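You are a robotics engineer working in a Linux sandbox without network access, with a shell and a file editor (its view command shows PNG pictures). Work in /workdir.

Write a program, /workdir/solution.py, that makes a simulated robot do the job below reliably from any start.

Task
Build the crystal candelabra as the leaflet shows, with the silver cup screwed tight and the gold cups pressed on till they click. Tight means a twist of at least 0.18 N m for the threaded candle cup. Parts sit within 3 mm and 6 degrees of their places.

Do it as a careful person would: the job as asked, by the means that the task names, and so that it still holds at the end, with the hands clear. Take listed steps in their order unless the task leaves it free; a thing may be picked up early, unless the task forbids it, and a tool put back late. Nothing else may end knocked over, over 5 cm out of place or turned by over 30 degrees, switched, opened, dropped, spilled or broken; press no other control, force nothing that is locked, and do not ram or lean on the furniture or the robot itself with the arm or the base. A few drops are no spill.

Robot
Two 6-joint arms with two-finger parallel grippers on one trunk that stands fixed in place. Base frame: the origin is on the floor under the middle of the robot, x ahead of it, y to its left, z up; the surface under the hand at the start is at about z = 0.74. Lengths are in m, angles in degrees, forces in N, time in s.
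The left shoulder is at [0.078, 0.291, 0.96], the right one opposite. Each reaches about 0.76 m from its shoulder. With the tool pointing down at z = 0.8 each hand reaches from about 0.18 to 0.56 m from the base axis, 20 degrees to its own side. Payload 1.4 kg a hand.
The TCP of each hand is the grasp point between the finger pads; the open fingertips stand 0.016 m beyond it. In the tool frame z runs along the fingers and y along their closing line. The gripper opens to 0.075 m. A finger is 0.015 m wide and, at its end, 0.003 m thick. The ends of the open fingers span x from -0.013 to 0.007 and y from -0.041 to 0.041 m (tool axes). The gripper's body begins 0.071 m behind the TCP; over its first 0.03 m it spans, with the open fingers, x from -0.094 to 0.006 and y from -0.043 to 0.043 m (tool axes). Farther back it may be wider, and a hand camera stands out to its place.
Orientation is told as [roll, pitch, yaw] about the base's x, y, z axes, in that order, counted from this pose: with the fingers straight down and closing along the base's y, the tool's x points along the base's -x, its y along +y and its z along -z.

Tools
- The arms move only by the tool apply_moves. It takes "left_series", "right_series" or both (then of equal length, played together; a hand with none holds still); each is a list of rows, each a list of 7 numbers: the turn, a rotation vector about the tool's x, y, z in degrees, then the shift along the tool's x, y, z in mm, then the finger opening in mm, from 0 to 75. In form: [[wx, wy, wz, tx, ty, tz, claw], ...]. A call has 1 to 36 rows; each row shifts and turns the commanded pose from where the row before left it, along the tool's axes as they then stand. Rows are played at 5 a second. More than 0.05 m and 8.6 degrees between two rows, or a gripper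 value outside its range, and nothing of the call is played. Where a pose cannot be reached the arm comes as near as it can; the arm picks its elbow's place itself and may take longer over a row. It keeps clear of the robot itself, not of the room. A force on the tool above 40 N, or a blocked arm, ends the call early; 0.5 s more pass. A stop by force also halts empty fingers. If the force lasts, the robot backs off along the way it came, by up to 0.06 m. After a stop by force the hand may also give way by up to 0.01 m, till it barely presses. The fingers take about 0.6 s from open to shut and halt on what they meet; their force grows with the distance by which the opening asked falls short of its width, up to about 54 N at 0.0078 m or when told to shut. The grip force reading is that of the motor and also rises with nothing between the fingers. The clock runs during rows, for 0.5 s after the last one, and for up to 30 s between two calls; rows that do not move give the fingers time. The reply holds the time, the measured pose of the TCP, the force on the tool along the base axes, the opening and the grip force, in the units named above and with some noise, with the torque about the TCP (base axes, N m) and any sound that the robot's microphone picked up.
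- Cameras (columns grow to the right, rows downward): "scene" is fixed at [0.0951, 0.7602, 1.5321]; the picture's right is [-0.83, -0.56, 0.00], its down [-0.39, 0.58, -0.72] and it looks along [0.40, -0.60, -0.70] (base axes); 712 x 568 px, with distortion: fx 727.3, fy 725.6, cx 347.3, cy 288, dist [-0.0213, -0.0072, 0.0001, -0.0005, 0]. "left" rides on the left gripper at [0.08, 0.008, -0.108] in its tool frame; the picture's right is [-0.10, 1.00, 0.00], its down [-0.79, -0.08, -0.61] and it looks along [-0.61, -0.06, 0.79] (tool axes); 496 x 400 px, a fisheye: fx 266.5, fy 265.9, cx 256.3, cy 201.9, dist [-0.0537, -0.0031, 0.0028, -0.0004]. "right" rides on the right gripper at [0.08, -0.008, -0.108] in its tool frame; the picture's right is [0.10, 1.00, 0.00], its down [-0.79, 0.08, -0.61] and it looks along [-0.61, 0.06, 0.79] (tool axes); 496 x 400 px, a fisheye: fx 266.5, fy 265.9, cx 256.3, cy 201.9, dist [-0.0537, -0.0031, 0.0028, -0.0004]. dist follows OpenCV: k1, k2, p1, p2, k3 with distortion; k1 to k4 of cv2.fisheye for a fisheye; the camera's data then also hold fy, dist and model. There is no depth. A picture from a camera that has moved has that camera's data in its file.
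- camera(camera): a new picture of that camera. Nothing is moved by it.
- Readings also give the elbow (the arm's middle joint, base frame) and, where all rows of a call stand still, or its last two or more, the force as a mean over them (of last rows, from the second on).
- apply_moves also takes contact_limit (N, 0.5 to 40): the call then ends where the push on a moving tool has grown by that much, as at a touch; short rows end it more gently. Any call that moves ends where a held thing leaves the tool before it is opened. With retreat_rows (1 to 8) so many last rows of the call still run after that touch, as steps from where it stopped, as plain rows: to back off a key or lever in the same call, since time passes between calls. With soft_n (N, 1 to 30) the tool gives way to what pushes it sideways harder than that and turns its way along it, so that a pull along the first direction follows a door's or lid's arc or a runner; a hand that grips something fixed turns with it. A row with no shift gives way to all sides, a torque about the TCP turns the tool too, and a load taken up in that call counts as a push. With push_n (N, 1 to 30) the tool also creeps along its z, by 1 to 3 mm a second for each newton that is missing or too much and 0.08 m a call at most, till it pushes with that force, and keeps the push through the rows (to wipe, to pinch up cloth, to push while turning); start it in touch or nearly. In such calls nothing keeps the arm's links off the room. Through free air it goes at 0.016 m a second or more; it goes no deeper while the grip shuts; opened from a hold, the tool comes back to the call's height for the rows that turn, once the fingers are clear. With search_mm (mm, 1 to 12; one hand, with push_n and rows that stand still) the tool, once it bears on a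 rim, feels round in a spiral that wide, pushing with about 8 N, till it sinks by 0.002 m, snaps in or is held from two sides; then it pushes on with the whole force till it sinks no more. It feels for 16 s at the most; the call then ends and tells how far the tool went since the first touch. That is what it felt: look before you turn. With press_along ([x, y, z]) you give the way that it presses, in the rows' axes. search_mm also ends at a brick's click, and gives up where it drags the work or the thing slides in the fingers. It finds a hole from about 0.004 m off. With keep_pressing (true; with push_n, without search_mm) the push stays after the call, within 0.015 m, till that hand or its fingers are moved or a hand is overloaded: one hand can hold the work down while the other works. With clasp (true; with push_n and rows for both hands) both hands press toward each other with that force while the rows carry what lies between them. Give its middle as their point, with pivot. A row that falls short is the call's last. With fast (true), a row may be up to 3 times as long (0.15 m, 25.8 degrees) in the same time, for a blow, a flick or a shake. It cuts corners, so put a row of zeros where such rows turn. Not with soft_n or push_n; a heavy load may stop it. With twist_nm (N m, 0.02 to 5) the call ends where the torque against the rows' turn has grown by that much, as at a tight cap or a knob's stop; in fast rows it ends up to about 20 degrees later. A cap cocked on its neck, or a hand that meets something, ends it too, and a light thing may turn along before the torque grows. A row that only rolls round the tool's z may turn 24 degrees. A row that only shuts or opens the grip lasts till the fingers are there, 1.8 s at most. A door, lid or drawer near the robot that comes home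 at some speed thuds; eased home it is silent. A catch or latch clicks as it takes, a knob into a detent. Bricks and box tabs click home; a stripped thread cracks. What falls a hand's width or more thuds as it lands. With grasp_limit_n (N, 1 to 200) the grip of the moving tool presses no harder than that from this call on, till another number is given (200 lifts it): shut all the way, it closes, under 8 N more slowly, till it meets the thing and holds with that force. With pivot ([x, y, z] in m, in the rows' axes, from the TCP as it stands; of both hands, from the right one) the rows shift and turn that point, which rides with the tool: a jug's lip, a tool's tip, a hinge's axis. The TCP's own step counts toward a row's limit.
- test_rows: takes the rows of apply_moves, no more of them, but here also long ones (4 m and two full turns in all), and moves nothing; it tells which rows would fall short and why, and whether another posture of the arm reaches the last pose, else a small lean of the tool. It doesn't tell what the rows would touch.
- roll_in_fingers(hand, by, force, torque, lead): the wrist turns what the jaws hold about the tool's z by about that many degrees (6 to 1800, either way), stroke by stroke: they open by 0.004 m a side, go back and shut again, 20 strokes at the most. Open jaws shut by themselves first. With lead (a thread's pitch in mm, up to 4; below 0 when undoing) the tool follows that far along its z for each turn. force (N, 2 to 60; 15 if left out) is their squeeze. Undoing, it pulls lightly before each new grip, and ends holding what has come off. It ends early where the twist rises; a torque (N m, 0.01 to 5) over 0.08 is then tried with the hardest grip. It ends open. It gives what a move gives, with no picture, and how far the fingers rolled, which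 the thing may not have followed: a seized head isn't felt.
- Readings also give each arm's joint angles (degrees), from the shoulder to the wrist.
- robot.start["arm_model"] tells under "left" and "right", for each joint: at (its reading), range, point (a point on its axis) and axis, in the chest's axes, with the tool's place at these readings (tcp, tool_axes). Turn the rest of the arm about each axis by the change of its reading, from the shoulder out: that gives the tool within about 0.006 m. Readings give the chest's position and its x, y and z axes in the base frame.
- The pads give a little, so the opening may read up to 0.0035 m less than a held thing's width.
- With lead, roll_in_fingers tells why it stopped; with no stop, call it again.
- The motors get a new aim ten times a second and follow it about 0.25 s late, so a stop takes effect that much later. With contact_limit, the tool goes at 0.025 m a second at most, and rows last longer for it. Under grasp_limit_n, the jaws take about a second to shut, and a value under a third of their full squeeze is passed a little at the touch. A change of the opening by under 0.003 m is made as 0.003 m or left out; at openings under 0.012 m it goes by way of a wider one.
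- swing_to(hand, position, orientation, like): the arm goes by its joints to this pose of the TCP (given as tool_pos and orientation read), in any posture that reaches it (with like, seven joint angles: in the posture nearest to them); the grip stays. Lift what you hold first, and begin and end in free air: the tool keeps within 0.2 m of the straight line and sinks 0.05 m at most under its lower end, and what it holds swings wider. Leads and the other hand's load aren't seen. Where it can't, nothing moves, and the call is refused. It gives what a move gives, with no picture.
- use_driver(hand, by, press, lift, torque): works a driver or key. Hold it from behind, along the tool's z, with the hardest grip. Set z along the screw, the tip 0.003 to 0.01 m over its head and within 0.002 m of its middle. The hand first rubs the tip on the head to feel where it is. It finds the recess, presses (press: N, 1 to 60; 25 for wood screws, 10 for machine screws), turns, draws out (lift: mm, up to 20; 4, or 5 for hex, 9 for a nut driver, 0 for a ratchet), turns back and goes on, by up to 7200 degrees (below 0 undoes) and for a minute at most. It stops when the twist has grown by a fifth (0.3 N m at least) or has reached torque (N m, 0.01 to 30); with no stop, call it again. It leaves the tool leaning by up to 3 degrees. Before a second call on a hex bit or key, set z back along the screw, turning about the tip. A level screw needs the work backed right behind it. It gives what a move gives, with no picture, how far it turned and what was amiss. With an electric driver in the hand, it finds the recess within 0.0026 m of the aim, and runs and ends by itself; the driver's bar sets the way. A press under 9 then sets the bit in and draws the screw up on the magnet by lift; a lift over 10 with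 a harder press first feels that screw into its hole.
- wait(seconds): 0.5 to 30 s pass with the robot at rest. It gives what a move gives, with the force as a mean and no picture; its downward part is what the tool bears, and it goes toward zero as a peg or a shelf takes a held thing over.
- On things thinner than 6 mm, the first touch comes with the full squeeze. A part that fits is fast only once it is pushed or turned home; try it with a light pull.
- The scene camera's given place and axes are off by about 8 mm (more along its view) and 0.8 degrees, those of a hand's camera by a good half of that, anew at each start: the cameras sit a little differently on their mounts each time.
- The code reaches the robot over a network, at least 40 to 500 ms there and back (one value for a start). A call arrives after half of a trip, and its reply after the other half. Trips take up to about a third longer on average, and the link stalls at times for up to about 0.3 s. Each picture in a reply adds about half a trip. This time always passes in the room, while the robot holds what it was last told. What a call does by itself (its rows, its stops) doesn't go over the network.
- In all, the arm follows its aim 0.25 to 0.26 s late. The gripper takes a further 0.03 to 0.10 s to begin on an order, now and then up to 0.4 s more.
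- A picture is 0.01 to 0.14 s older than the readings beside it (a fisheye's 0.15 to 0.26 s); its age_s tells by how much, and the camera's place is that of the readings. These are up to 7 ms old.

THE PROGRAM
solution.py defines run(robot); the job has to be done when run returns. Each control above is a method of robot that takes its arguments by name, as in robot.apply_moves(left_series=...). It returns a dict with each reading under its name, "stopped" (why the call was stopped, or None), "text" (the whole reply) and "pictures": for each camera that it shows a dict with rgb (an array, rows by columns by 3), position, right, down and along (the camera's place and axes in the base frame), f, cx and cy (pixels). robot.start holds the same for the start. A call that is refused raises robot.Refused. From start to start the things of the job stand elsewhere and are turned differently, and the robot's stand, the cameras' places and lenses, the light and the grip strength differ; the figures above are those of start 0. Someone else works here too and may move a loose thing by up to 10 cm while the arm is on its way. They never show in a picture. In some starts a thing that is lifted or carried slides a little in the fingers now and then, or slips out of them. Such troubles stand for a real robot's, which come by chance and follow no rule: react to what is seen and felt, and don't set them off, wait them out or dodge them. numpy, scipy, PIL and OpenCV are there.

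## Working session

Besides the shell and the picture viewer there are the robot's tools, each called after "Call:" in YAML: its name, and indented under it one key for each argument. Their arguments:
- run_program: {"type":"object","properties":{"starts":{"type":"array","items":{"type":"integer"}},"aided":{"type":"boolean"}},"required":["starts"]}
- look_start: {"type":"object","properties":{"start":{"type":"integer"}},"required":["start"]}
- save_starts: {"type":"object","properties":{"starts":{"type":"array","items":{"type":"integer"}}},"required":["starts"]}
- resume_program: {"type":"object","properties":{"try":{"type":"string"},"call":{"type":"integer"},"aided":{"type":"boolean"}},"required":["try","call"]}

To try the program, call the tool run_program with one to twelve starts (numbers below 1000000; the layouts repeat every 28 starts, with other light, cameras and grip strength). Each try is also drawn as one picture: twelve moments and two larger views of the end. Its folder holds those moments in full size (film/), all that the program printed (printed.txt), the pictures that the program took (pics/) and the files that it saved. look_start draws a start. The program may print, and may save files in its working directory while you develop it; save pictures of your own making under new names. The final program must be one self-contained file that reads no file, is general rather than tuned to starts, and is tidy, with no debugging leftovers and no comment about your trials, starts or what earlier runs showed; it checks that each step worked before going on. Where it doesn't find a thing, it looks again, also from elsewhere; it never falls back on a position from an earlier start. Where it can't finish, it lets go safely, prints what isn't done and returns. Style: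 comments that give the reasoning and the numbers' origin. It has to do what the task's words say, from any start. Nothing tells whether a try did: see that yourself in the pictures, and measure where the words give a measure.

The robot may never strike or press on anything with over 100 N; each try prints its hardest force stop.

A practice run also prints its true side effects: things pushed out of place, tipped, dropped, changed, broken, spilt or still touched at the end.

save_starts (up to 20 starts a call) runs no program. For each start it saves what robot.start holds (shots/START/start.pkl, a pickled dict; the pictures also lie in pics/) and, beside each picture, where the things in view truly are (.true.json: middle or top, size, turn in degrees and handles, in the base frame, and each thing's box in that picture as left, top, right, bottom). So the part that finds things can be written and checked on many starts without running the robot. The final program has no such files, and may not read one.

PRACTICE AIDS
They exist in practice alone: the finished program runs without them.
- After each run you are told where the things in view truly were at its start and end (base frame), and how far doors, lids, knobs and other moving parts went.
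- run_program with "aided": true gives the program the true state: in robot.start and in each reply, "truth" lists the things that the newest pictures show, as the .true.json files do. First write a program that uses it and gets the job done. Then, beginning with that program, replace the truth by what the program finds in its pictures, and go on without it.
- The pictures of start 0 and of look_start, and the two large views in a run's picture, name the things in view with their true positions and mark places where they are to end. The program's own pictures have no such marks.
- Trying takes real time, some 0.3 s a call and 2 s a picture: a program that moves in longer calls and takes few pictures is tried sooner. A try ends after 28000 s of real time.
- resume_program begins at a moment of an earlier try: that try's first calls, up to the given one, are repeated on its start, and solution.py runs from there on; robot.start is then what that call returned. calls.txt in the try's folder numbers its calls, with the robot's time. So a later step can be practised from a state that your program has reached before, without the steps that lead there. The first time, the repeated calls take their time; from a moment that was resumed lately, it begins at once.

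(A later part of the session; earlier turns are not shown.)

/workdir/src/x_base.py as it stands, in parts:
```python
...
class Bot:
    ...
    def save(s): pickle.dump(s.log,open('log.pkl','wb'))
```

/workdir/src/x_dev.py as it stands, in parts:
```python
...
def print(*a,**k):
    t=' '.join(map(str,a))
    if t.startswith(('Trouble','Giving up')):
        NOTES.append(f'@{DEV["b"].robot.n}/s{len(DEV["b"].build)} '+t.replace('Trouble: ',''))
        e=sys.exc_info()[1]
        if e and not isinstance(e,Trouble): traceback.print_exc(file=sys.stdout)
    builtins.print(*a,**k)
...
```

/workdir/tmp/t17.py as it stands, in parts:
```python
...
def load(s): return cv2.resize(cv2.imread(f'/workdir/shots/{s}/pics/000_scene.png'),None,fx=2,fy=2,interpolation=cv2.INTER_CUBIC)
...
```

```bash
cd /workdir; cat src/60_rig.py src/55_grips.py
```

```text
# ======================================================================================
# The robot with what it knows of the table
# ======================================================================================

TALL = (FOOT, CANDLE_BLOCK)  # what an arm could run into if it had been moved


class Part(Body):
    """A thing of the kit."""

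    def __init__(self, shape, pose=None, host=None):
        super().__init__(shape, pose)
        self.host, self.built = host, False  # the thing that bears it, and whether it is in its final place
        self.place, self.fast = None, False  # where that is on the host, and whether it is pressed or screwed on
        self.score, self.misses = 0.35, 0  # how well its edges showed when it was found, and how often it was missed
        self.home = None  # the pose and the host that it had before it was taken or missed
        self.riders = []  # while it is lost: what it bears, and where

    def __str__(self):
        return self.shape.name

    def veil(self):
        """Dots as high as a tall thing stands, over all the places that it may have been moved to (0.1 m away)."""
        top = max((place @ part.shape.hull)[:, 2].max() for part, place in self.riders + [(self, placed(0 * UP))])
        dots = grid(*[np.arange(-0.3, 0.3, 0.015)] * 2, [0]).reshape(-1, 3)
        return dots[norm(dots) < 0.13 + 0.1 * bool(self.riders)] + np.r_[self.pose.p[:2], TABLE + top]


class Rig:
    """The two arms, the things whose places are known, and those that are lost."""

    def __init__(self, robot):
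        self.robot, self.reading = robot, robot.start
        self.arms = {hand: Arm(self, hand) for hand in HANDS}
        self.parts, self.lost = [], []
        self.clutter = np.zeros((0, 3))  # surface dots of all else that stands on the table
        self.heard, self.at_rest = "", False
        self.attempt = None  # the arm and the posture last chosen for a grip
        self.random = np.random.default_rng(0)  # one stream for all searches, so that a second try differs

    def call(self, control, **arguments):
        """Use a control of the robot and keep its readings; returns why it was stopped, if it was."""
        try:
            self.reading = getattr(self.robot, control)(**arguments)
        except self.robot.Refused as refusal:
            raise Trouble(f"a move was refused ({refusal})") from refusal
        self.heard, self.at_rest = self.heard + str(self.reading.get("heard", "")), control == "wait"
        return self.reading["stopped"]

    def check_hands(self):
        """Carry the held parts along with the hands; fingers that have shut have lost theirs."""
        for arm in self.arms.values():
            if part := arm.held:
                part.pose = arm.tool @ arm.in_hand
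                if arm.gap < 3 * MM:
                    arm.held = None
                    self.lose(part)
                    raise Slip(f"the {part} slipped out of the {arm.hand} hand")

    def rest(self):
        """Let the arms stop creeping, since a picture is up to 0.26 s older than the readings that place it."""
        if not self.at_rest:
            if self.call("wait", seconds=0.5):  # a stop makes the measured pose the commanded one
                for arm in self.arms.values():
                    arm.aim = arm.command(arm.q, arm.load)
            self.check_hands()

    def picture(self, arm):
        self.rest()
        data = self.robot.camera(camera=arm.hand)["pictures"][arm.hand]
        picture = Picture(data, arm.model, arm.gap, arm.other.bodies(), arm.load)
        picture.place(arm.nudge)
        return picture

    def others(self, *parts):
        return [part for part in self.parts if part not in parts]

    def family(self, part):
        """The part with all that sits on it."""
        return [part] + [member for child in self.parts if child.host is part for member in self.family(child)]

    def lose(self, part):
        """Count a part, with all that it bears, as no longer known."""
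        family = self.family(part)
        part.riders = [(rider, part.pose.inv() @ rider.pose) for rider in family[1:]]
        self.parts, self.lost = self.others(*family), self.lost + [part]

    def regain(self, part, pose, host=None):
        """Count a lost part as found at this pose."""
        part.pose, part.host = pose, host
        for rider, place in part.riders:
            rider.pose = pose @ place
        self.parts += [part] + [rider for rider, _ in part.riders]
        self.lost.remove(part)
        self.clutter = self.clutter[part.distance(self.clutter) > 15 * MM]

    def obstacles(self, arm=None, but=(), more=()):
        """What stands on the table and, for a given arm, the other arm too."""
        bodies = self.others(*but, *[a.held for a in self.arms.values()]) + list(more)
        if arm:
            bodies += arm.other.bodies() + [part for part in [arm.other.held] if part and part not in but]
        return Obstacles([self.clutter] + self.veils() + [body.dots() for body in bodies])

    def veils(self):
        return [part.veil() for part in self.lost if part.pose and part.shape in TALL]

    def park(self, arm):
        """Take an arm to its own side, high over the table and clear of the work."""
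        side = SIDE[arm.hand]
        rest = arm.joints(Pose(attitude(10 * DEG * side, 25 * DEG), [0.33, 0.38 * side, 1.03]))
        if np.abs(arm.q - rest).max() > 3 * DEG:
            arm.follow(arm.route(rest, self.obstacles(arm)))

    def make_way(self, arm, postures):
        """The other arm steps aside if it is in the way of these postures."""
        near = Obstacles([body.dots() for body in arm.other.bodies()])
        gap = min(near.gap(body, 0.03).min() for body in arm.bodies(postures, cargo=arm.cargo))
        if gap < 0.02 and not arm.other.held:
            self.park(arm.other)

    def travel(self, arm, q):
        if np.isfinite(q).all():
            self.make_way(arm, joint_line(arm.q, q, 0.03))
        arm.follow(arm.route(q, self.obstacles(arm)))

    def face(self, arm, spot, merit, far, hiding=(), spots=None, keep_off=(), count=10000):
        """Take an arm to the best of many random places from which its camera sees a spot.

        `merit` rates the directions toward the camera and `far` bounds its distance. The bodies in `hiding`
        must leave most of `spots` in sight, and the arm stays clear of those in `keep_off` too.
        """
        random = self.random
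        out = unit(random.normal(size=(count, 3)))
        out[:, 2] = np.abs(out[:, 2]) * 1.15 - 0.15
        out, distance = unit(out), random.uniform(*far, count)
        # The spot is to lie in the half of the picture that the fingers leave free.
        tilt = about(0, random.uniform(8, 26, count) * DEG) @ about(1, random.uniform(-35, 35, count) * DEG)
        down = unit(np.cross(out, random.normal(size=(count, 3))))
        R = np.stack([np.cross(down, -out), down, -out], -1) @ tilt.swapaxes(1, 2)
        q = arm.joints(Pose(R, spot + out * distance[:, None]) @ arm.model.mount.inv())
        cost = strain(arm, q) - merit(out) + 6 * distance + 0.5 * np.nan_to_num(norm((q - arm.q) * JOINT_LEVERS))
        order = np.argsort(cost)[:np.isfinite(cost).sum()]
        obstacles, spots, failed = self.obstacles(arm, more=keep_off), np.array([spot] if spots is None else spots), []
        for some in (order[first:first + 25] for first in range(0, len(order), 25)):
            for k in some[arm.clearance(q[some], obstacles, cargo=arm.cargo) > 22 * MM]:
                new = len(failed) < 4 and all(norm((q[k] - other) * JOINT_LEVERS) > 0.15 for other in failed)
                if new and hidden(spots, spot + out[k] * distance[k], hiding).mean() < 0.3:
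                    try:
                        return self.travel(arm, q[k])
                    except NoWay:
                        failed.append(q[k])
        if count > 10000:
            raise Trouble(f"the {arm.hand} camera has no view of the work")
        return self.face(arm, spot, merit, (far[0], 1.4 * far[1]), hiding, spots, keep_off, 60000)


# ======================================================================================
# Choosing grips. Costs are in no unit: up to about 1 is comfortable, 3 is just possible.
# ======================================================================================

SPINS = np.arange(36) * 10 * DEG
# Spots on the pad (x, z in the tool frame, mm) that may bear on a part, and what each costs: the
# nearer to the fingertips, the less pad there is round it.
PAD_SPOTS = (((-2, 1), 0.0), ((0, 6), 0.1), ((1, 9.5), 0.3), ((3, 11.5), 0.6), ((3, 13), 1.2))
# Where each part can be gripped: place (mm), width there (mm), heading of the fingers' plane, and
# whether the part can be put into its seat that way.
HOLDS = {
    FOOT: [((0, 0, 138), 7, 0, True)],
    LARGE_BALL: [((0, 0, 17), 41, 0, True)],
    SMALL_BALL: [((0, 0, 15), 35, 0, True)],
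    RING: [((0, 0, 8), 27.5, 0, True)],
    DISH: [((0, 0, 8.5), 53.6, 0, True)],
    CANDLE: [((0, 0, 66), 20.4, 0, True), ((0, 0, 42), 20.4, 0, True)],
    DROP: [((0, 0, 52.5), 16, 0, True), ((0, 0, 27), 8.4, 0, False)],
    GOLD_CUP: [((0, 0, 25), 29, 0, True), ((0, 0, 4), 18, 0, False)],
    SILVER_CUP: [((0, 0, 31), 29, 0, True), ((0, 0, 7), 18, 0, False)],
    CROSS_ARM: [((0, -32, 8), 11, 90, True), ((0, -32, 8), 11, -90, True),
                ((-32, 0, 8), 11, 0, False), ((-32, 0, 8), 11, 180, False)]}
# Where a part can be pinched just to move it about: from and to which height (mm), its width there (mm),
# and how far from square to its axis the fingers may close (degrees).
PINCHES = {DROP: [(52, 53, 16, 35), (18, 40, 8.4, 50), (27, 36, 8.4, 80)], LARGE_BALL: [(16, 22, 41, 40)],
           SMALL_BALL: [(14, 19, 35, 40)], RING: [(6, 9, 27.5, 15)], DISH: [(7, 9, 53.6, 8)],
           CANDLE: [(30, 75, 20.4, 25)], GOLD_CUP: [(18, 30, 29, 40)], SILVER_CUP: [(24, 36, 29, 40)]}
FLOOR = 1.2 * MM  # how near to the table the open fingertips may be planned

# A way to hold a part: the tool's pose in the part's frame, the place that is gripped and its width, the spot of
# the pads that bears on it, and a cost. The pitch is 0 with the fingers pointing down the part's axis and grows
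# as they lean forward. `seats` tells whether the part can be seated that way, `square` whether it is no mere pinch.
Grip = collections.namedtuple("Grip", "tool place width spot cost pitch seats square")
Grip.__hash__, Grip.__eq__ = object.__hash__, object.__eq__
# A grip at one place: the tool's pose there, the offset from which the hand comes, how far the fingers are
# open, and how much higher than that pose it has to begin for the open fingers to clear the table.
Reach = collections.namedtuple("Reach", "cost arm part grip tool way opening lift")


def square_grip(hold, pitch, spot, cost):
    """The grip on one of a part's holds with this pitch (degrees) and spot of the pads (mm)."""
    place, width, heading, seats = hold
    R, place, spot = attitude(heading * DEG, pitch * DEG), np.array(place) * MM, np.array([spot[0], 0, spot[1]]) * MM
    return Grip(Pose(R, place - R @ spot), place, width * MM, spot, cost, pitch, seats, True)


@functools.cache
def grips_of(shape):
    """The grips in which the fingers close on the intended place and the part stays off the palm."""
    def fits(grip):
        gaps = [body.distance(shape.dots).min() for body in gripper("left", grip.tool, grip.width + 2 * MM)]
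        return min(gaps[:2]) > 0 and min(gaps[2:]) > 4 * MM

    grips = (square_grip(hold, pitch, *spot)
             for hold in HOLDS[shape] for pitch in range(-180, 180, 6) for spot in PAD_SPOTS)
    return list(filter(fits, grips))


def strain(arm, q, spare=0.0):
    """A cost for postures near the end of an arm's range; inf when out of reach, or with less than this to spare."""
    slack = arm.model.slack(q) - spare
    return np.where(slack > 2 * DEG, np.maximum(1 - slack / (14 * DEG), 0) ** 2 * 1.5, np.inf)


def crowding(clear, least=1.5 * MM):
    """A cost for passing close to things."""
    return np.where(clear > least, np.maximum(1 - clear / (9 * MM), 0) ** 2 * 2, np.inf)


def finger_height(tools, opening):
    return np.minimum(*[height(finger) for finger in gripper("left", tools, opening)[:2]])


def confinement(arm, tool, opening, obstacles):
    """A cost for a tool pose in a pocket, such as under the cross arm, by the narrows on the best way out."""
    if arm.clearance(arm.joints(tool)[None], obstacles, opening, within=20 * MM, table=False)[0] > 18 * MM:
        return 0.0
    q = arm.joints(tool.shifted(ways_out(tool)[:, None] * np.array([15, 30, 45, 60, 85, 110])[:, None] * MM))
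    ok, clear = arm.model.slack(q) > 1 * DEG, np.zeros(q.shape[:2])
    clear[ok] = arm.clearance(q[ok], obstacles, opening, within=20 * MM, table=False)
    return min(2 * crowding(np.minimum.accumulate(clear, 1)[clear > 18 * MM].max(initial=0) - 4 * MM), 4)


def ranked(arm, tools, cost, opening, obstacles, kind=None, band=0.0, putting=False):
    """Add to the costs of tool poses what it takes an arm to get there and away.

    Gives (cost, index, offset to come from) for the best pose of each kind, as far as it is within `band`
    of the best of all, cheapest first. Checking for room is slow, so it is done for promising poses only.
    """
    q, kind = arm.joints(tools), np.zeros(len(cost), int) if kind is None else kind
    # The wrist should be turned no further than need be, above all where the work is fine.
    # There it also has to be able to right a part that sits a few degrees off in the fingers.
    cost = cost + strain(arm, q, 2 * DEG * putting) + (0.4 if putting else 0.15) * np.nan_to_num(q[:, 4:] ** 2).sum(1)
    cost += 3 * np.exp(-(cdist(np.nan_to_num(q) * JOINT_LEVERS, arm.shunned * JOINT_LEVERS) / 0.1) ** 2).sum(1)
    todo, best, found = np.nonzero(np.isfinite(cost))[0], np.full(kind.max(initial=0) + 1, np.inf), {}
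    over = [height(body) for body in gripper(arm.hand, tools[todo], opening[todo])]
    cost[todo] += crowding(over[2]) + crowding(over[3] - 2 * MM)
    cost[todo[np.minimum(*over[:2]) < 0.99 * FLOOR]] = np.inf
    todo, batch = todo[np.argsort(cost[todo])], 60
    while len(todo := todo[cost[todo] < np.minimum(best[kind[todo]], best.min() + band)]):
        some, todo, batch = todo[:batch], todo[batch:], min(2 * batch, 1000)
        cost[some] += crowding(arm.clearance(q[some], obstacles, opening[some], within=9 * MM, table=False))
        some = some[cost[some] < np.minimum(best[kind[some]], best.min() + band)]
        back = -tools.axis[some, None]
        up = np.broadcast_to(UP, back.shape)
        ways = 30 * MM * up if putting else 40 * MM * unit(np.concatenate([up + back, up, back], 1))
        path = arm.joints(tools[some, None, None].shifted(ways[:, :, None] * np.array([0.25, 0.6, 1])[:, None]))
        trip = strain(arm, path)
        ok = np.isfinite(trip)
        gaps = np.broadcast_to(opening[some, None, None], ok.shape)[ok]
        trip[ok] += crowding(arm.clearance(path[ok], obstacles, gaps, within=9 * MM, table=False))
        trip = trip.max(2) + 0.05 * np.arange(ways.shape[1])
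        totals, ways = cost[some] + 0.5 * trip.min(1), ways[np.arange(len(some)), trip.argmin(1)]
        for i in np.argsort(totals):
            k, total = some[i], totals[i]
            if not putting and total < min(best[kind[k]], best.min() + band):
                total += confinement(arm, tools[k].shifted(ways[i]), opening[k], obstacles)
            if total < best[kind[k]]:
                best[kind[k]], found[kind[k]] = total, (total, k, ways[i])
    return sorted(entry for entry in found.values() if entry[0] <= best.min() + band)


def spins_for(part, grips):
    """The turns about a part's own axis at which each grip is worth trying (turns x grips)."""
    if abs(part.pose.axis[2]) > 0.98:
        return SPINS[::18, None] if part.shape is CROSS_ARM else SPINS[:, None]
    # On a part that lies, the fingers close level at just two turns.
    up, across = part.pose.R[2], np.array([grip.tool.R[:, 1] for grip in grips])
    middle = math.atan2(up[1], up[0]) - np.arctan2(across[:, 1], across[:, 0])
    return np.array([middle + (side * 90 + bank) * DEG for side in (1, -1) for bank in (0, -10, 10, -20, 20)])


def reaches(arm, part, costs, obstacles, band=0.0, putting=False):
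    """How an arm can grip a part where it is or is to be put, cheapest first; `costs` has the grips to try."""
    grips = list(costs)
    if not grips:
        return []
    spins, kind = (a.ravel() for a in np.broadcast_arrays(spins_for(part, grips), np.arange(len(grips))))
    tools = part.pose @ spun(spins) @ Pose.stack([grip.tool for grip in grips])[kind]
    cost = np.array(list(costs.values()))[kind] + 3 * np.abs(tools.R[:, 2, 1])  # the fingers should close level
    opening = np.minimum(np.array([grip.width for grip in grips])[kind] + (10 if putting else 15) * MM, WIDE_OPEN)
    return [Reach(total, arm, part, grips[kind[k]], tools[k], way, opening[k], 0.0)
            for total, k, way in ranked(arm, tools, cost, opening, obstacles, kind, band, putting)]


def pinch(arm, part, obstacles, random):
    """The best of many random pinches, for a part that lies too far or too near to something for a square grip.

    The fingers may close aslant to the part, which then turns between them, and on a slope; the lower
    fingertip then sweeps the table while the hand comes down.
    """
    rows, best, chosen = np.array(PINCHES[part.shape], float), None, None
    ahead = math.atan2(*(part.middle - arm.model.base.p)[1::-1])
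    for round_ in range(18):
        if round_ % 3 and chosen is not None:  # two rounds in three stay near the best so far
            scatter = random.normal(0, 0.03, (10000, 8)) * random.uniform(0.2, 1.5, (10000, 1))
            numbers = (chosen + scatter).clip(0, 0.999)
        elif best and (best.cost < 3.5 or round_ > 9):
            break
        else:
            numbers = random.random((200000, 8))
        row, along, heading, lean, roll, inward, across, spare = numbers.T
        low, high, width, most = (rows[(row * len(rows)).astype(int)] * [MM, MM, MM, DEG]).T
        heading = (heading - 0.5) * 240 * DEG
        R = attitude(ahead + heading, lean * 68 * DEG, heading + (roll - 0.5) * 280 * DEG)
        slant, slope = np.abs(np.arcsin(R[:, :, 1] @ part.pose.axis)), np.abs(np.arcsin(R[:, 2, 1]))
        # The spot lies 2 to 12 mm in from the pad's end, and the pad widens from 9 mm there at 45 degrees.
        inward, spare = (2 + 10 * inward**2) * MM, (7 + 11 * spare) * MM
        across = 2 * MM + across * (4 * MM + inward)
        depth = np.minimum.reduce([inward, across, (9 * MM + inward - across) * 0.7])
        spot, place = np.c_[7 * MM - across, 0 * across, 16 * MM - inward], UP * (low + (high - low) * along)[:, None]
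        tools = Pose(R, part.pose @ place - apply(R, spot))
        live = np.nonzero((slant < most) & (slope < 40 * DEG) & np.isfinite(arm.joints(tools)).all(1))[0]
        live = live[finger_height(tools[live], width[live] - 1 * MM) > 0.5 * MM]
        # A slender part that lies aslant between the pads, which are some 12 mm wide there, needs more room.
        opening = (width + spare + 12 * MM * np.sin(slant)) / np.cos(slant) if part.shape is DROP else width + spare
        opening = np.minimum(opening[live], WIDE_OPEN)
        lift = np.maximum(FLOOR - finger_height(tools[live], opening), 0)
        # The very end of the pads squeezes a stout part out more easily than a slender one.
        shallow = np.where(width > 10 * MM, 4.5, 3) * MM / depth
        cost = ((slant / (45 * DEG)) ** 2 + (slope / (30 * DEG)) ** 2 + shallow**2 + (8 * MM / spare) ** 2)[live]
        cost += (lift / (9 * MM)) ** 2
        cost[cost > (best.cost if best else np.inf)] = np.inf
        for total, i, way in ranked(arm, tools[live].shifted(UP * lift[:, None]), cost, opening, obstacles):
            if not best or total < best.cost:
                k = live[i]
                grip = Grip(part.pose.inv() @ tools[k], place[k], width[k], spot[k], cost[i], None, False, False)
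                best, chosen = Reach(total, arm, part, grip, tools[k], way, opening[i], lift[i]), numbers[k]
        if not best and len(live):
            # Far out, the hand has to lean to reach the part, but not so much that its camera meets the table.
            camera = height(Body(CAMERA[arm.hand], tools[live]))
            chosen = numbers[live[np.argmax(np.minimum(camera / MM, arm.model.slack(arm.joints(tools[live])) / DEG))]]
    return best


def cheapest(options):
    """The option whose first entry, its cost, is least; None if there is none."""
    return min(filter(None, options), key=lambda option: option[0], default=None)
```

```bash
cd /workdir; export OMP_NUM_THREADS=1 OPENBLAS_NUM_THREADS=1; awk '$2>350 && $2<500 && $4=="camera"' runs/063_start1007/calls.txt | awk '{printf "%s:%s ", $1,$2}'; echo; cat > tmp/sheet2.py <<'E'
import sys,glob,os,re
from PIL import Image, ImageDraw
run,a,b=sys.argv[1],int(sys.argv[2]),int(sys.argv[3])
fs=[f for f in sorted(glob.glob(f'runs/{run}/pics/*.png')) if a<=int(os.path.basename(f).split('_')[0])<=b]
n=len(fs); c=5; r=(n+c-1)//c; W,H=310,250
im=Image.new('RGB',(c*W,r*H))
for i,f in enumerate(fs):
    t=Image.open(f).convert('RGB').resize((W,H)); ImageDraw.Draw(t).text((3,3),os.path.basename(f),fill=(255,255,0)); im.paste(t,((i%c)*W,(i//c)*H))
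im.save('tmp/a.png'); print(n)
E
ls runs/063_start1007/pics/*.png | sed 's/.*\///' | tr '\n' ' ' | cut -c1-1800
```

```text
205:351.3 211:359.1 215:367.4 216:367.5 230:393.2 233:397.1 236:402.1 240:420.6 243:426.0 246:430.7 249:441.6 252:444.2 259:452.9 263:462.3 264:462.4 267:465.3 268:465.4 276:474.0 277:474.2 283:483.2 284:483.3 287:488.3 290:490.8 296:498.0 
000_left.png 000_right.png 000_scene.png 005_left.png 008_left.png 012_left.png 016_left.png 019_left.png 023_left.png 027_left.png 030_left.png 034_left.png 037_left.png 041_left.png 045_left.png 048_left.png 052_left.png 056_left.png 059_left.png 063_left.png 066_left.png 070_left.png 075_right.png 078_right.png 082_right.png 085_right.png 089_right.png 093_right.png 096_right.png 100_right.png 103_right.png 107_right.png 110_right.png 114_right.png 117_right.png 121_right.png 124_right.png 128_right.png 131_right.png 134_right.png 138_right.png 143_right.png 146_right.png 150_right.png 155_left.png 158_left.png 174_left.png 178_left.png 181_left.png 185_left.png 188_left.png 203_left.png 207_left.png 210_left.png 214_right.png 223_right.png 232_right.png 235_right.png 238_right.png 245_right.png 249_right.png 250_left.png 265_left.png 268_left.png 272_left.png 276_right.png 280_right.png 283_right.png 286_right.png 289_right.png 297_right.png 301_right.png 302_left.png 305_right.png 306_left.png 315_right.png 316_left.png 322_right.png 323_left.png 326_left.png 329_left.png 336_left.png 341_left.png 342_right.png 345_left.png 346_right.png 350_left.png 351_right.png 358_left.png 359_right.png 362_left.png 365_left.png 372_left.png 377_left.png 378_right.png 381_left.png 382_right.png 388_left.png 389_right.png 396_left.png 397_right.png 400_left.png 404_left.png 413_left.png 418_left.png 419_right.png 422_left.png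 423_right.png 429_left.png 430_right.png 437_left.png 438_right.png 441_left.png 444_left.png 450_left.png 455_left.png 456_right.png 459_left.png 460_right.png 464_left.png 465_right.png 470_left.png 471_right.png 474_left.png 477_left.png 485_left.png 489_left.png 490_right.png 493_left.png 494_right.png 499_left.png 500_right.png 505_left.png 506_right.p
```

```bash
cd /workdir; rm -f tmp/a.png; python3 tmp/sheet2.py 063_start1007 232 306
```

```text
19
```

View /workdir/tmp/a.png

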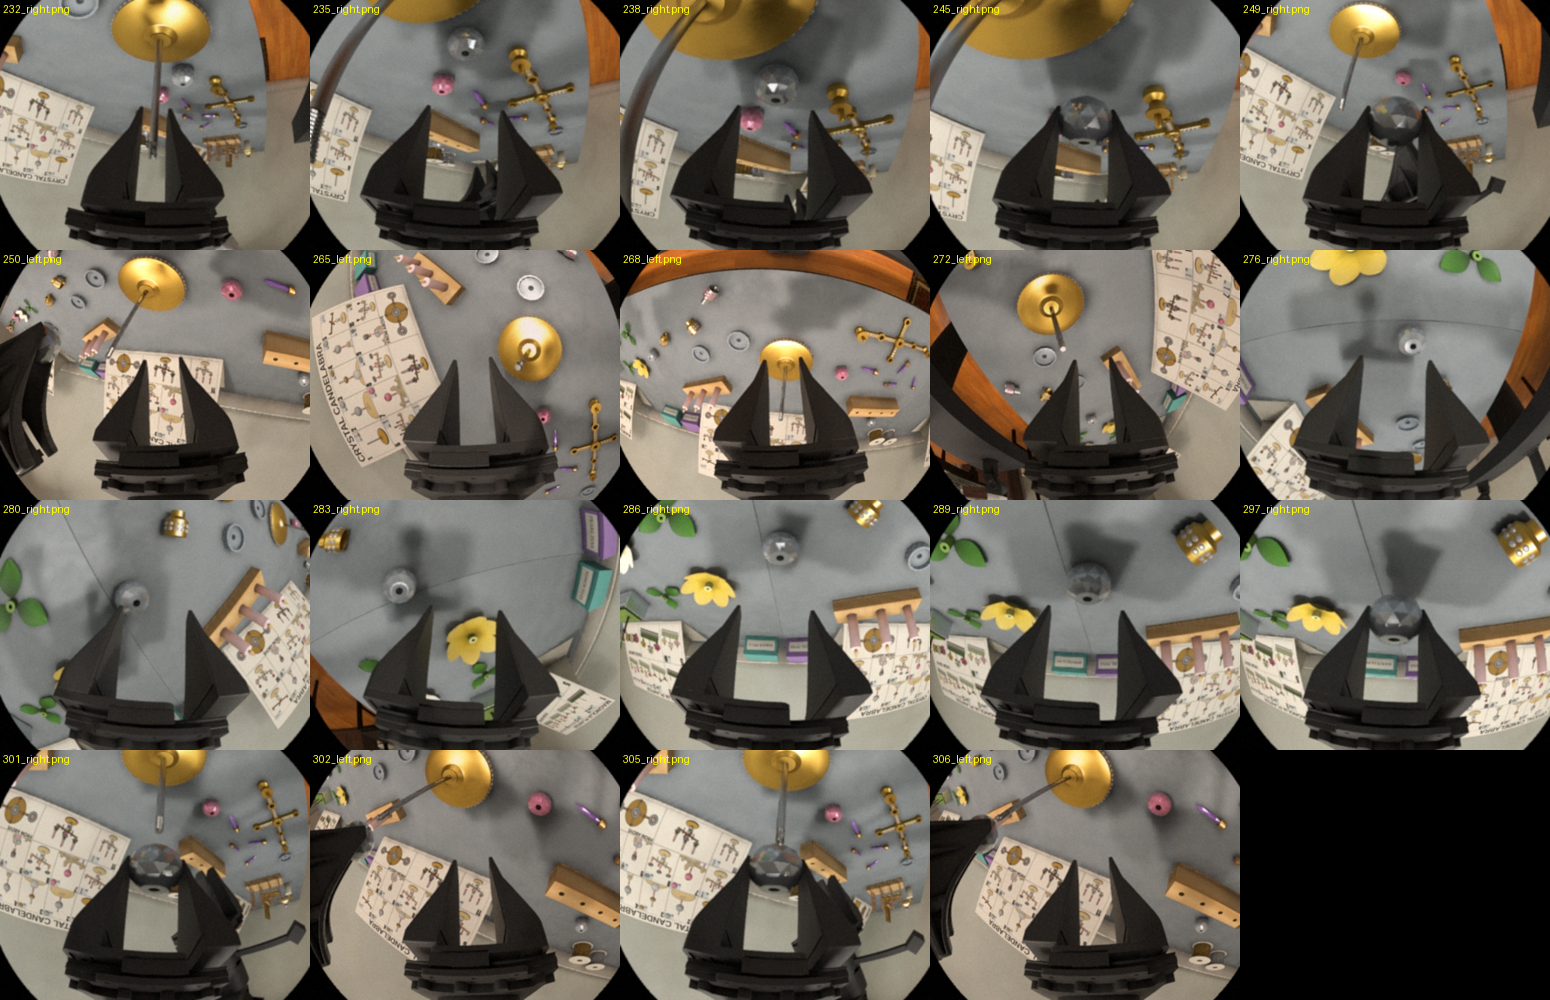

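```bash
cd /workdir; export OMP_NUM_THREADS=1 OPENBLAS_NUM_THREADS=1; cat runs/063_start1007/pics/232_right.json; echo; cat > tmp/m1007.py <<'E'
import json, numpy as np, cv2
from PIL import Image
for n in ['223_right','232_right','235_right','238_right','245_right','249_right','250_left','268_left','301_right']:
    d=json.load(open(f'runs/063_start1007/pics/{n}.json')); im=np.array(Image.open(f'runs/063_start1007/pics/{n}.png').convert('RGB'))
    K=np.array([[d.get('f',d.get('fx')),0,d['cx']],[0,d['fy'],d['cy']],[0,0,1]]);D=np.array(d['dist'][:4])
    R=np.c_[d['right'],d['down'],d['along']];p=np.array(d['position'])
    hsv=cv2.cvtColor(im,cv2.COLOR_RGB2HSV)
    def onplane(px,z):
        u=cv2.fisheye.undistortPoints(px.reshape(-1,1,2).astype(float),K,D).reshape(-1,2); r=np.c_[u,np.ones(len(u))]@R.T
        return p+r*((z-p[2])/r[:,2])[:,None]
    m=((hsv[...,0]>15)&(hsv[...,0]<32)&(hsv[...,1]>140)&(hsv[...,2]>70)).astype(np.uint8)
    m=cv2.morphologyEx(m,cv2.MORPH_CLOSE,np.ones((9,9)))
    cs,_=cv2.findContours(m,cv2.RETR_EXTERNAL,cv2.CHAIN_APPROX_NONE); c=max(cs,key=cv2.contourArea).reshape(-1,2)
    c=c[(c[:,1]>2)&(c[:,0]>2)&(c[:,0]<493)]
    P=onplane(c,0.748)[:,:2]; A=np.c_[2*P,np.ones(len(P))]; s=np.linalg.lstsq(A,(P**2).sum(1),rcond=None)[0]
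    pk=(((hsv[...,0]>160)|(hsv[...,0]<2))&(hsv[...,1]>90)&(hsv[...,2]>80)).astype(np.uint8)
    k,l,st,ce=cv2.connectedComponentsWithStats(pk); i=1+np.argmax(st[1:,4]) if k>1 else 0
    b=onplane(ce[i][None],0.757)[0,:2]
    print(n,'cam',p.round(3),'foot',s[:2].round(3),'r',np.sqrt(s[2]+s[0]**2+s[1]**2).round(3),'pink',b.round(3),'foot-pink',(s[:2]-b).round(3))
E
python3 tmp/m1007.py
```

```text
{"position": [0.2692, -0.0733, 0.9301], "right": [-0.8218, 0.5682, -0.0416], "down": [0.1027, 0.2195, 0.9702], "along": [0.5604, 0.7931, -0.2388], "f": 266.5, "cx": 256.3, "cy": 201.9, "fy": 265.9, "dist": [-0.0537, -0.0031, 0.0028, -0.0004], "model": "fisheye", "age_s": 0.227}
223_right cam [ 0.457 -0.041  0.959] foot [0.608 0.055] r 0.079 pink [0.469 0.222] foot-pink [ 0.138 -0.167]
232_right cam [ 0.269 -0.073  0.93 ] foot [0.378 0.069] r 0.065 pink [0.482 0.241] foot-pink [-0.104 -0.172]
235_right cam [0.307 0.051 0.92 ] foot [0.378 0.066] r 0.058 pink [0.482 0.22 ] foot-pink [-0.104 -0.154]
238_right cam [0.307 0.049 0.862] foot [0.384 0.066] r 0.059 pink [0.492 0.23 ] foot-pink [-0.108 -0.164]
245_right cam [0.315 0.058 0.851] foot [0.381 0.068] r 0.063 pink [-0.958  0.09 ] foot-pink [ 1.339 -0.021]
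249_right cam [ 0.293 -0.046  1.008] foot [0.476 0.073] r 0.062 pink [0.48  0.227] foot-pink [-0.005 -0.154]
250_left cam [0.314 0.217 0.985] foot [0.479 0.043] r 0.071 pink [0.49  0.198] foot-pink [-0.011 -0.155]
268_left cam [0.185 0.048 1.062] foot [0.486 0.03 ] r 0.06 pink [0.484 0.182] foot-pink [ 0.001 -0.151]
301_right cam [ 0.368 -0.028  1.007] foot [0.471 0.068] r 0.06 pink [0.474 0.217] foot-pink [-0.003 -0.149]
```

```bash
cd /workdir; echo; grep -l "no longer where it was" runs/*/printed.txt | wc -l; grep -h "no longer where it was\|something tall\|is not where it was" runs/*/printed.txt | sed 's/^[ 0-9.\[\]]*//' | sed 's/.*Trouble/Trouble/' | sort | uniq -c | sort -rn; grep -l "the work is no longer\|is not where it was" runs/*/printed.txt
```

```text
29
     10 Trouble: the drip dish is no longer where it was.
      7 Trouble: the large ball is no longer where it was.
      4 Trouble: the drop is no longer where it was.
      4 Trouble: something tall has been moved.
      3 Trouble: the spacer ring is no longer where it was.
      3 Trouble: the gold cup is no longer where it was.
      3 Trouble: the cross arm is no longer where it was.
      2 Trouble: the work is no longer where it was.
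      1 Trouble: the small ball is no longer where it was.
      1 Trouble: the silver cup is no longer where it was.
      1 Trouble: the candle is no longer where it was.
      1 @857/s16 the candle is no longer where it was.
      1 @761/s13 the silver cup is no longer where it was.
      1 @739/s14 the gold cup is no longer where it was.
      1 @670/s11 the drip dish is no longer where it was.
      1 @661/s14 the gold cup is no longer where it was.
      1 @647/s11 the drip dish is no longer where it was.
      1 @595/s7 the drop is no longer where it was.
      1 @590/s12 the drip dish is no longer where it was.
      1 @585/s11 the drip dish is no longer where it was.
      1 @582/s7 the drop is no longer where it was.
      1 @576/s11 the drip dish is no longer where it was.
      1 @563/s11 the drip dish is no longer where it was.
      1 @547/s14 the gold cup is no longer where it was.
      1 @494/s9 the small ball is no longer where it was.
      1 @488/s6 the drop is no longer where it was.
      1 @470/s8 the drop is no longer where it was.
      1 @416/s5 the work is no longer where it was.
      1 @410/s10 the drip dish is no longer where it was.
      1 @345/s8 something tall has been moved.
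      1 @312/s4 the cross arm is no longer where it was.
      1 @306/s4 the cross arm is no longer where it was.
      1 @288/s3 the large ball is no longer where it was.
      1 @282/s4 the cross arm is no longer where it was.
      1 @275/s3 the large ball is no longer where it was.
      1 @244/s3 the large ball is no longer where it was.
      1 @235/s3 the large ball is no longer where it was.
      1 @226/s3 something tall has been moved.
      1 @211/s3 the large ball is no longer where it was.
      1 @209/s2 the spacer ring is no longer where it was.
      1 @208/s2 the spacer ring is no longer where it was.
      1 @170/s0 something tall has been moved.
      1 @144/s0 something tall has been moved.
      1 @123/s0 the drip dish is no longer where it was.
runs/041_start12/printed.txt
runs/063_start1007/printed.txt
```

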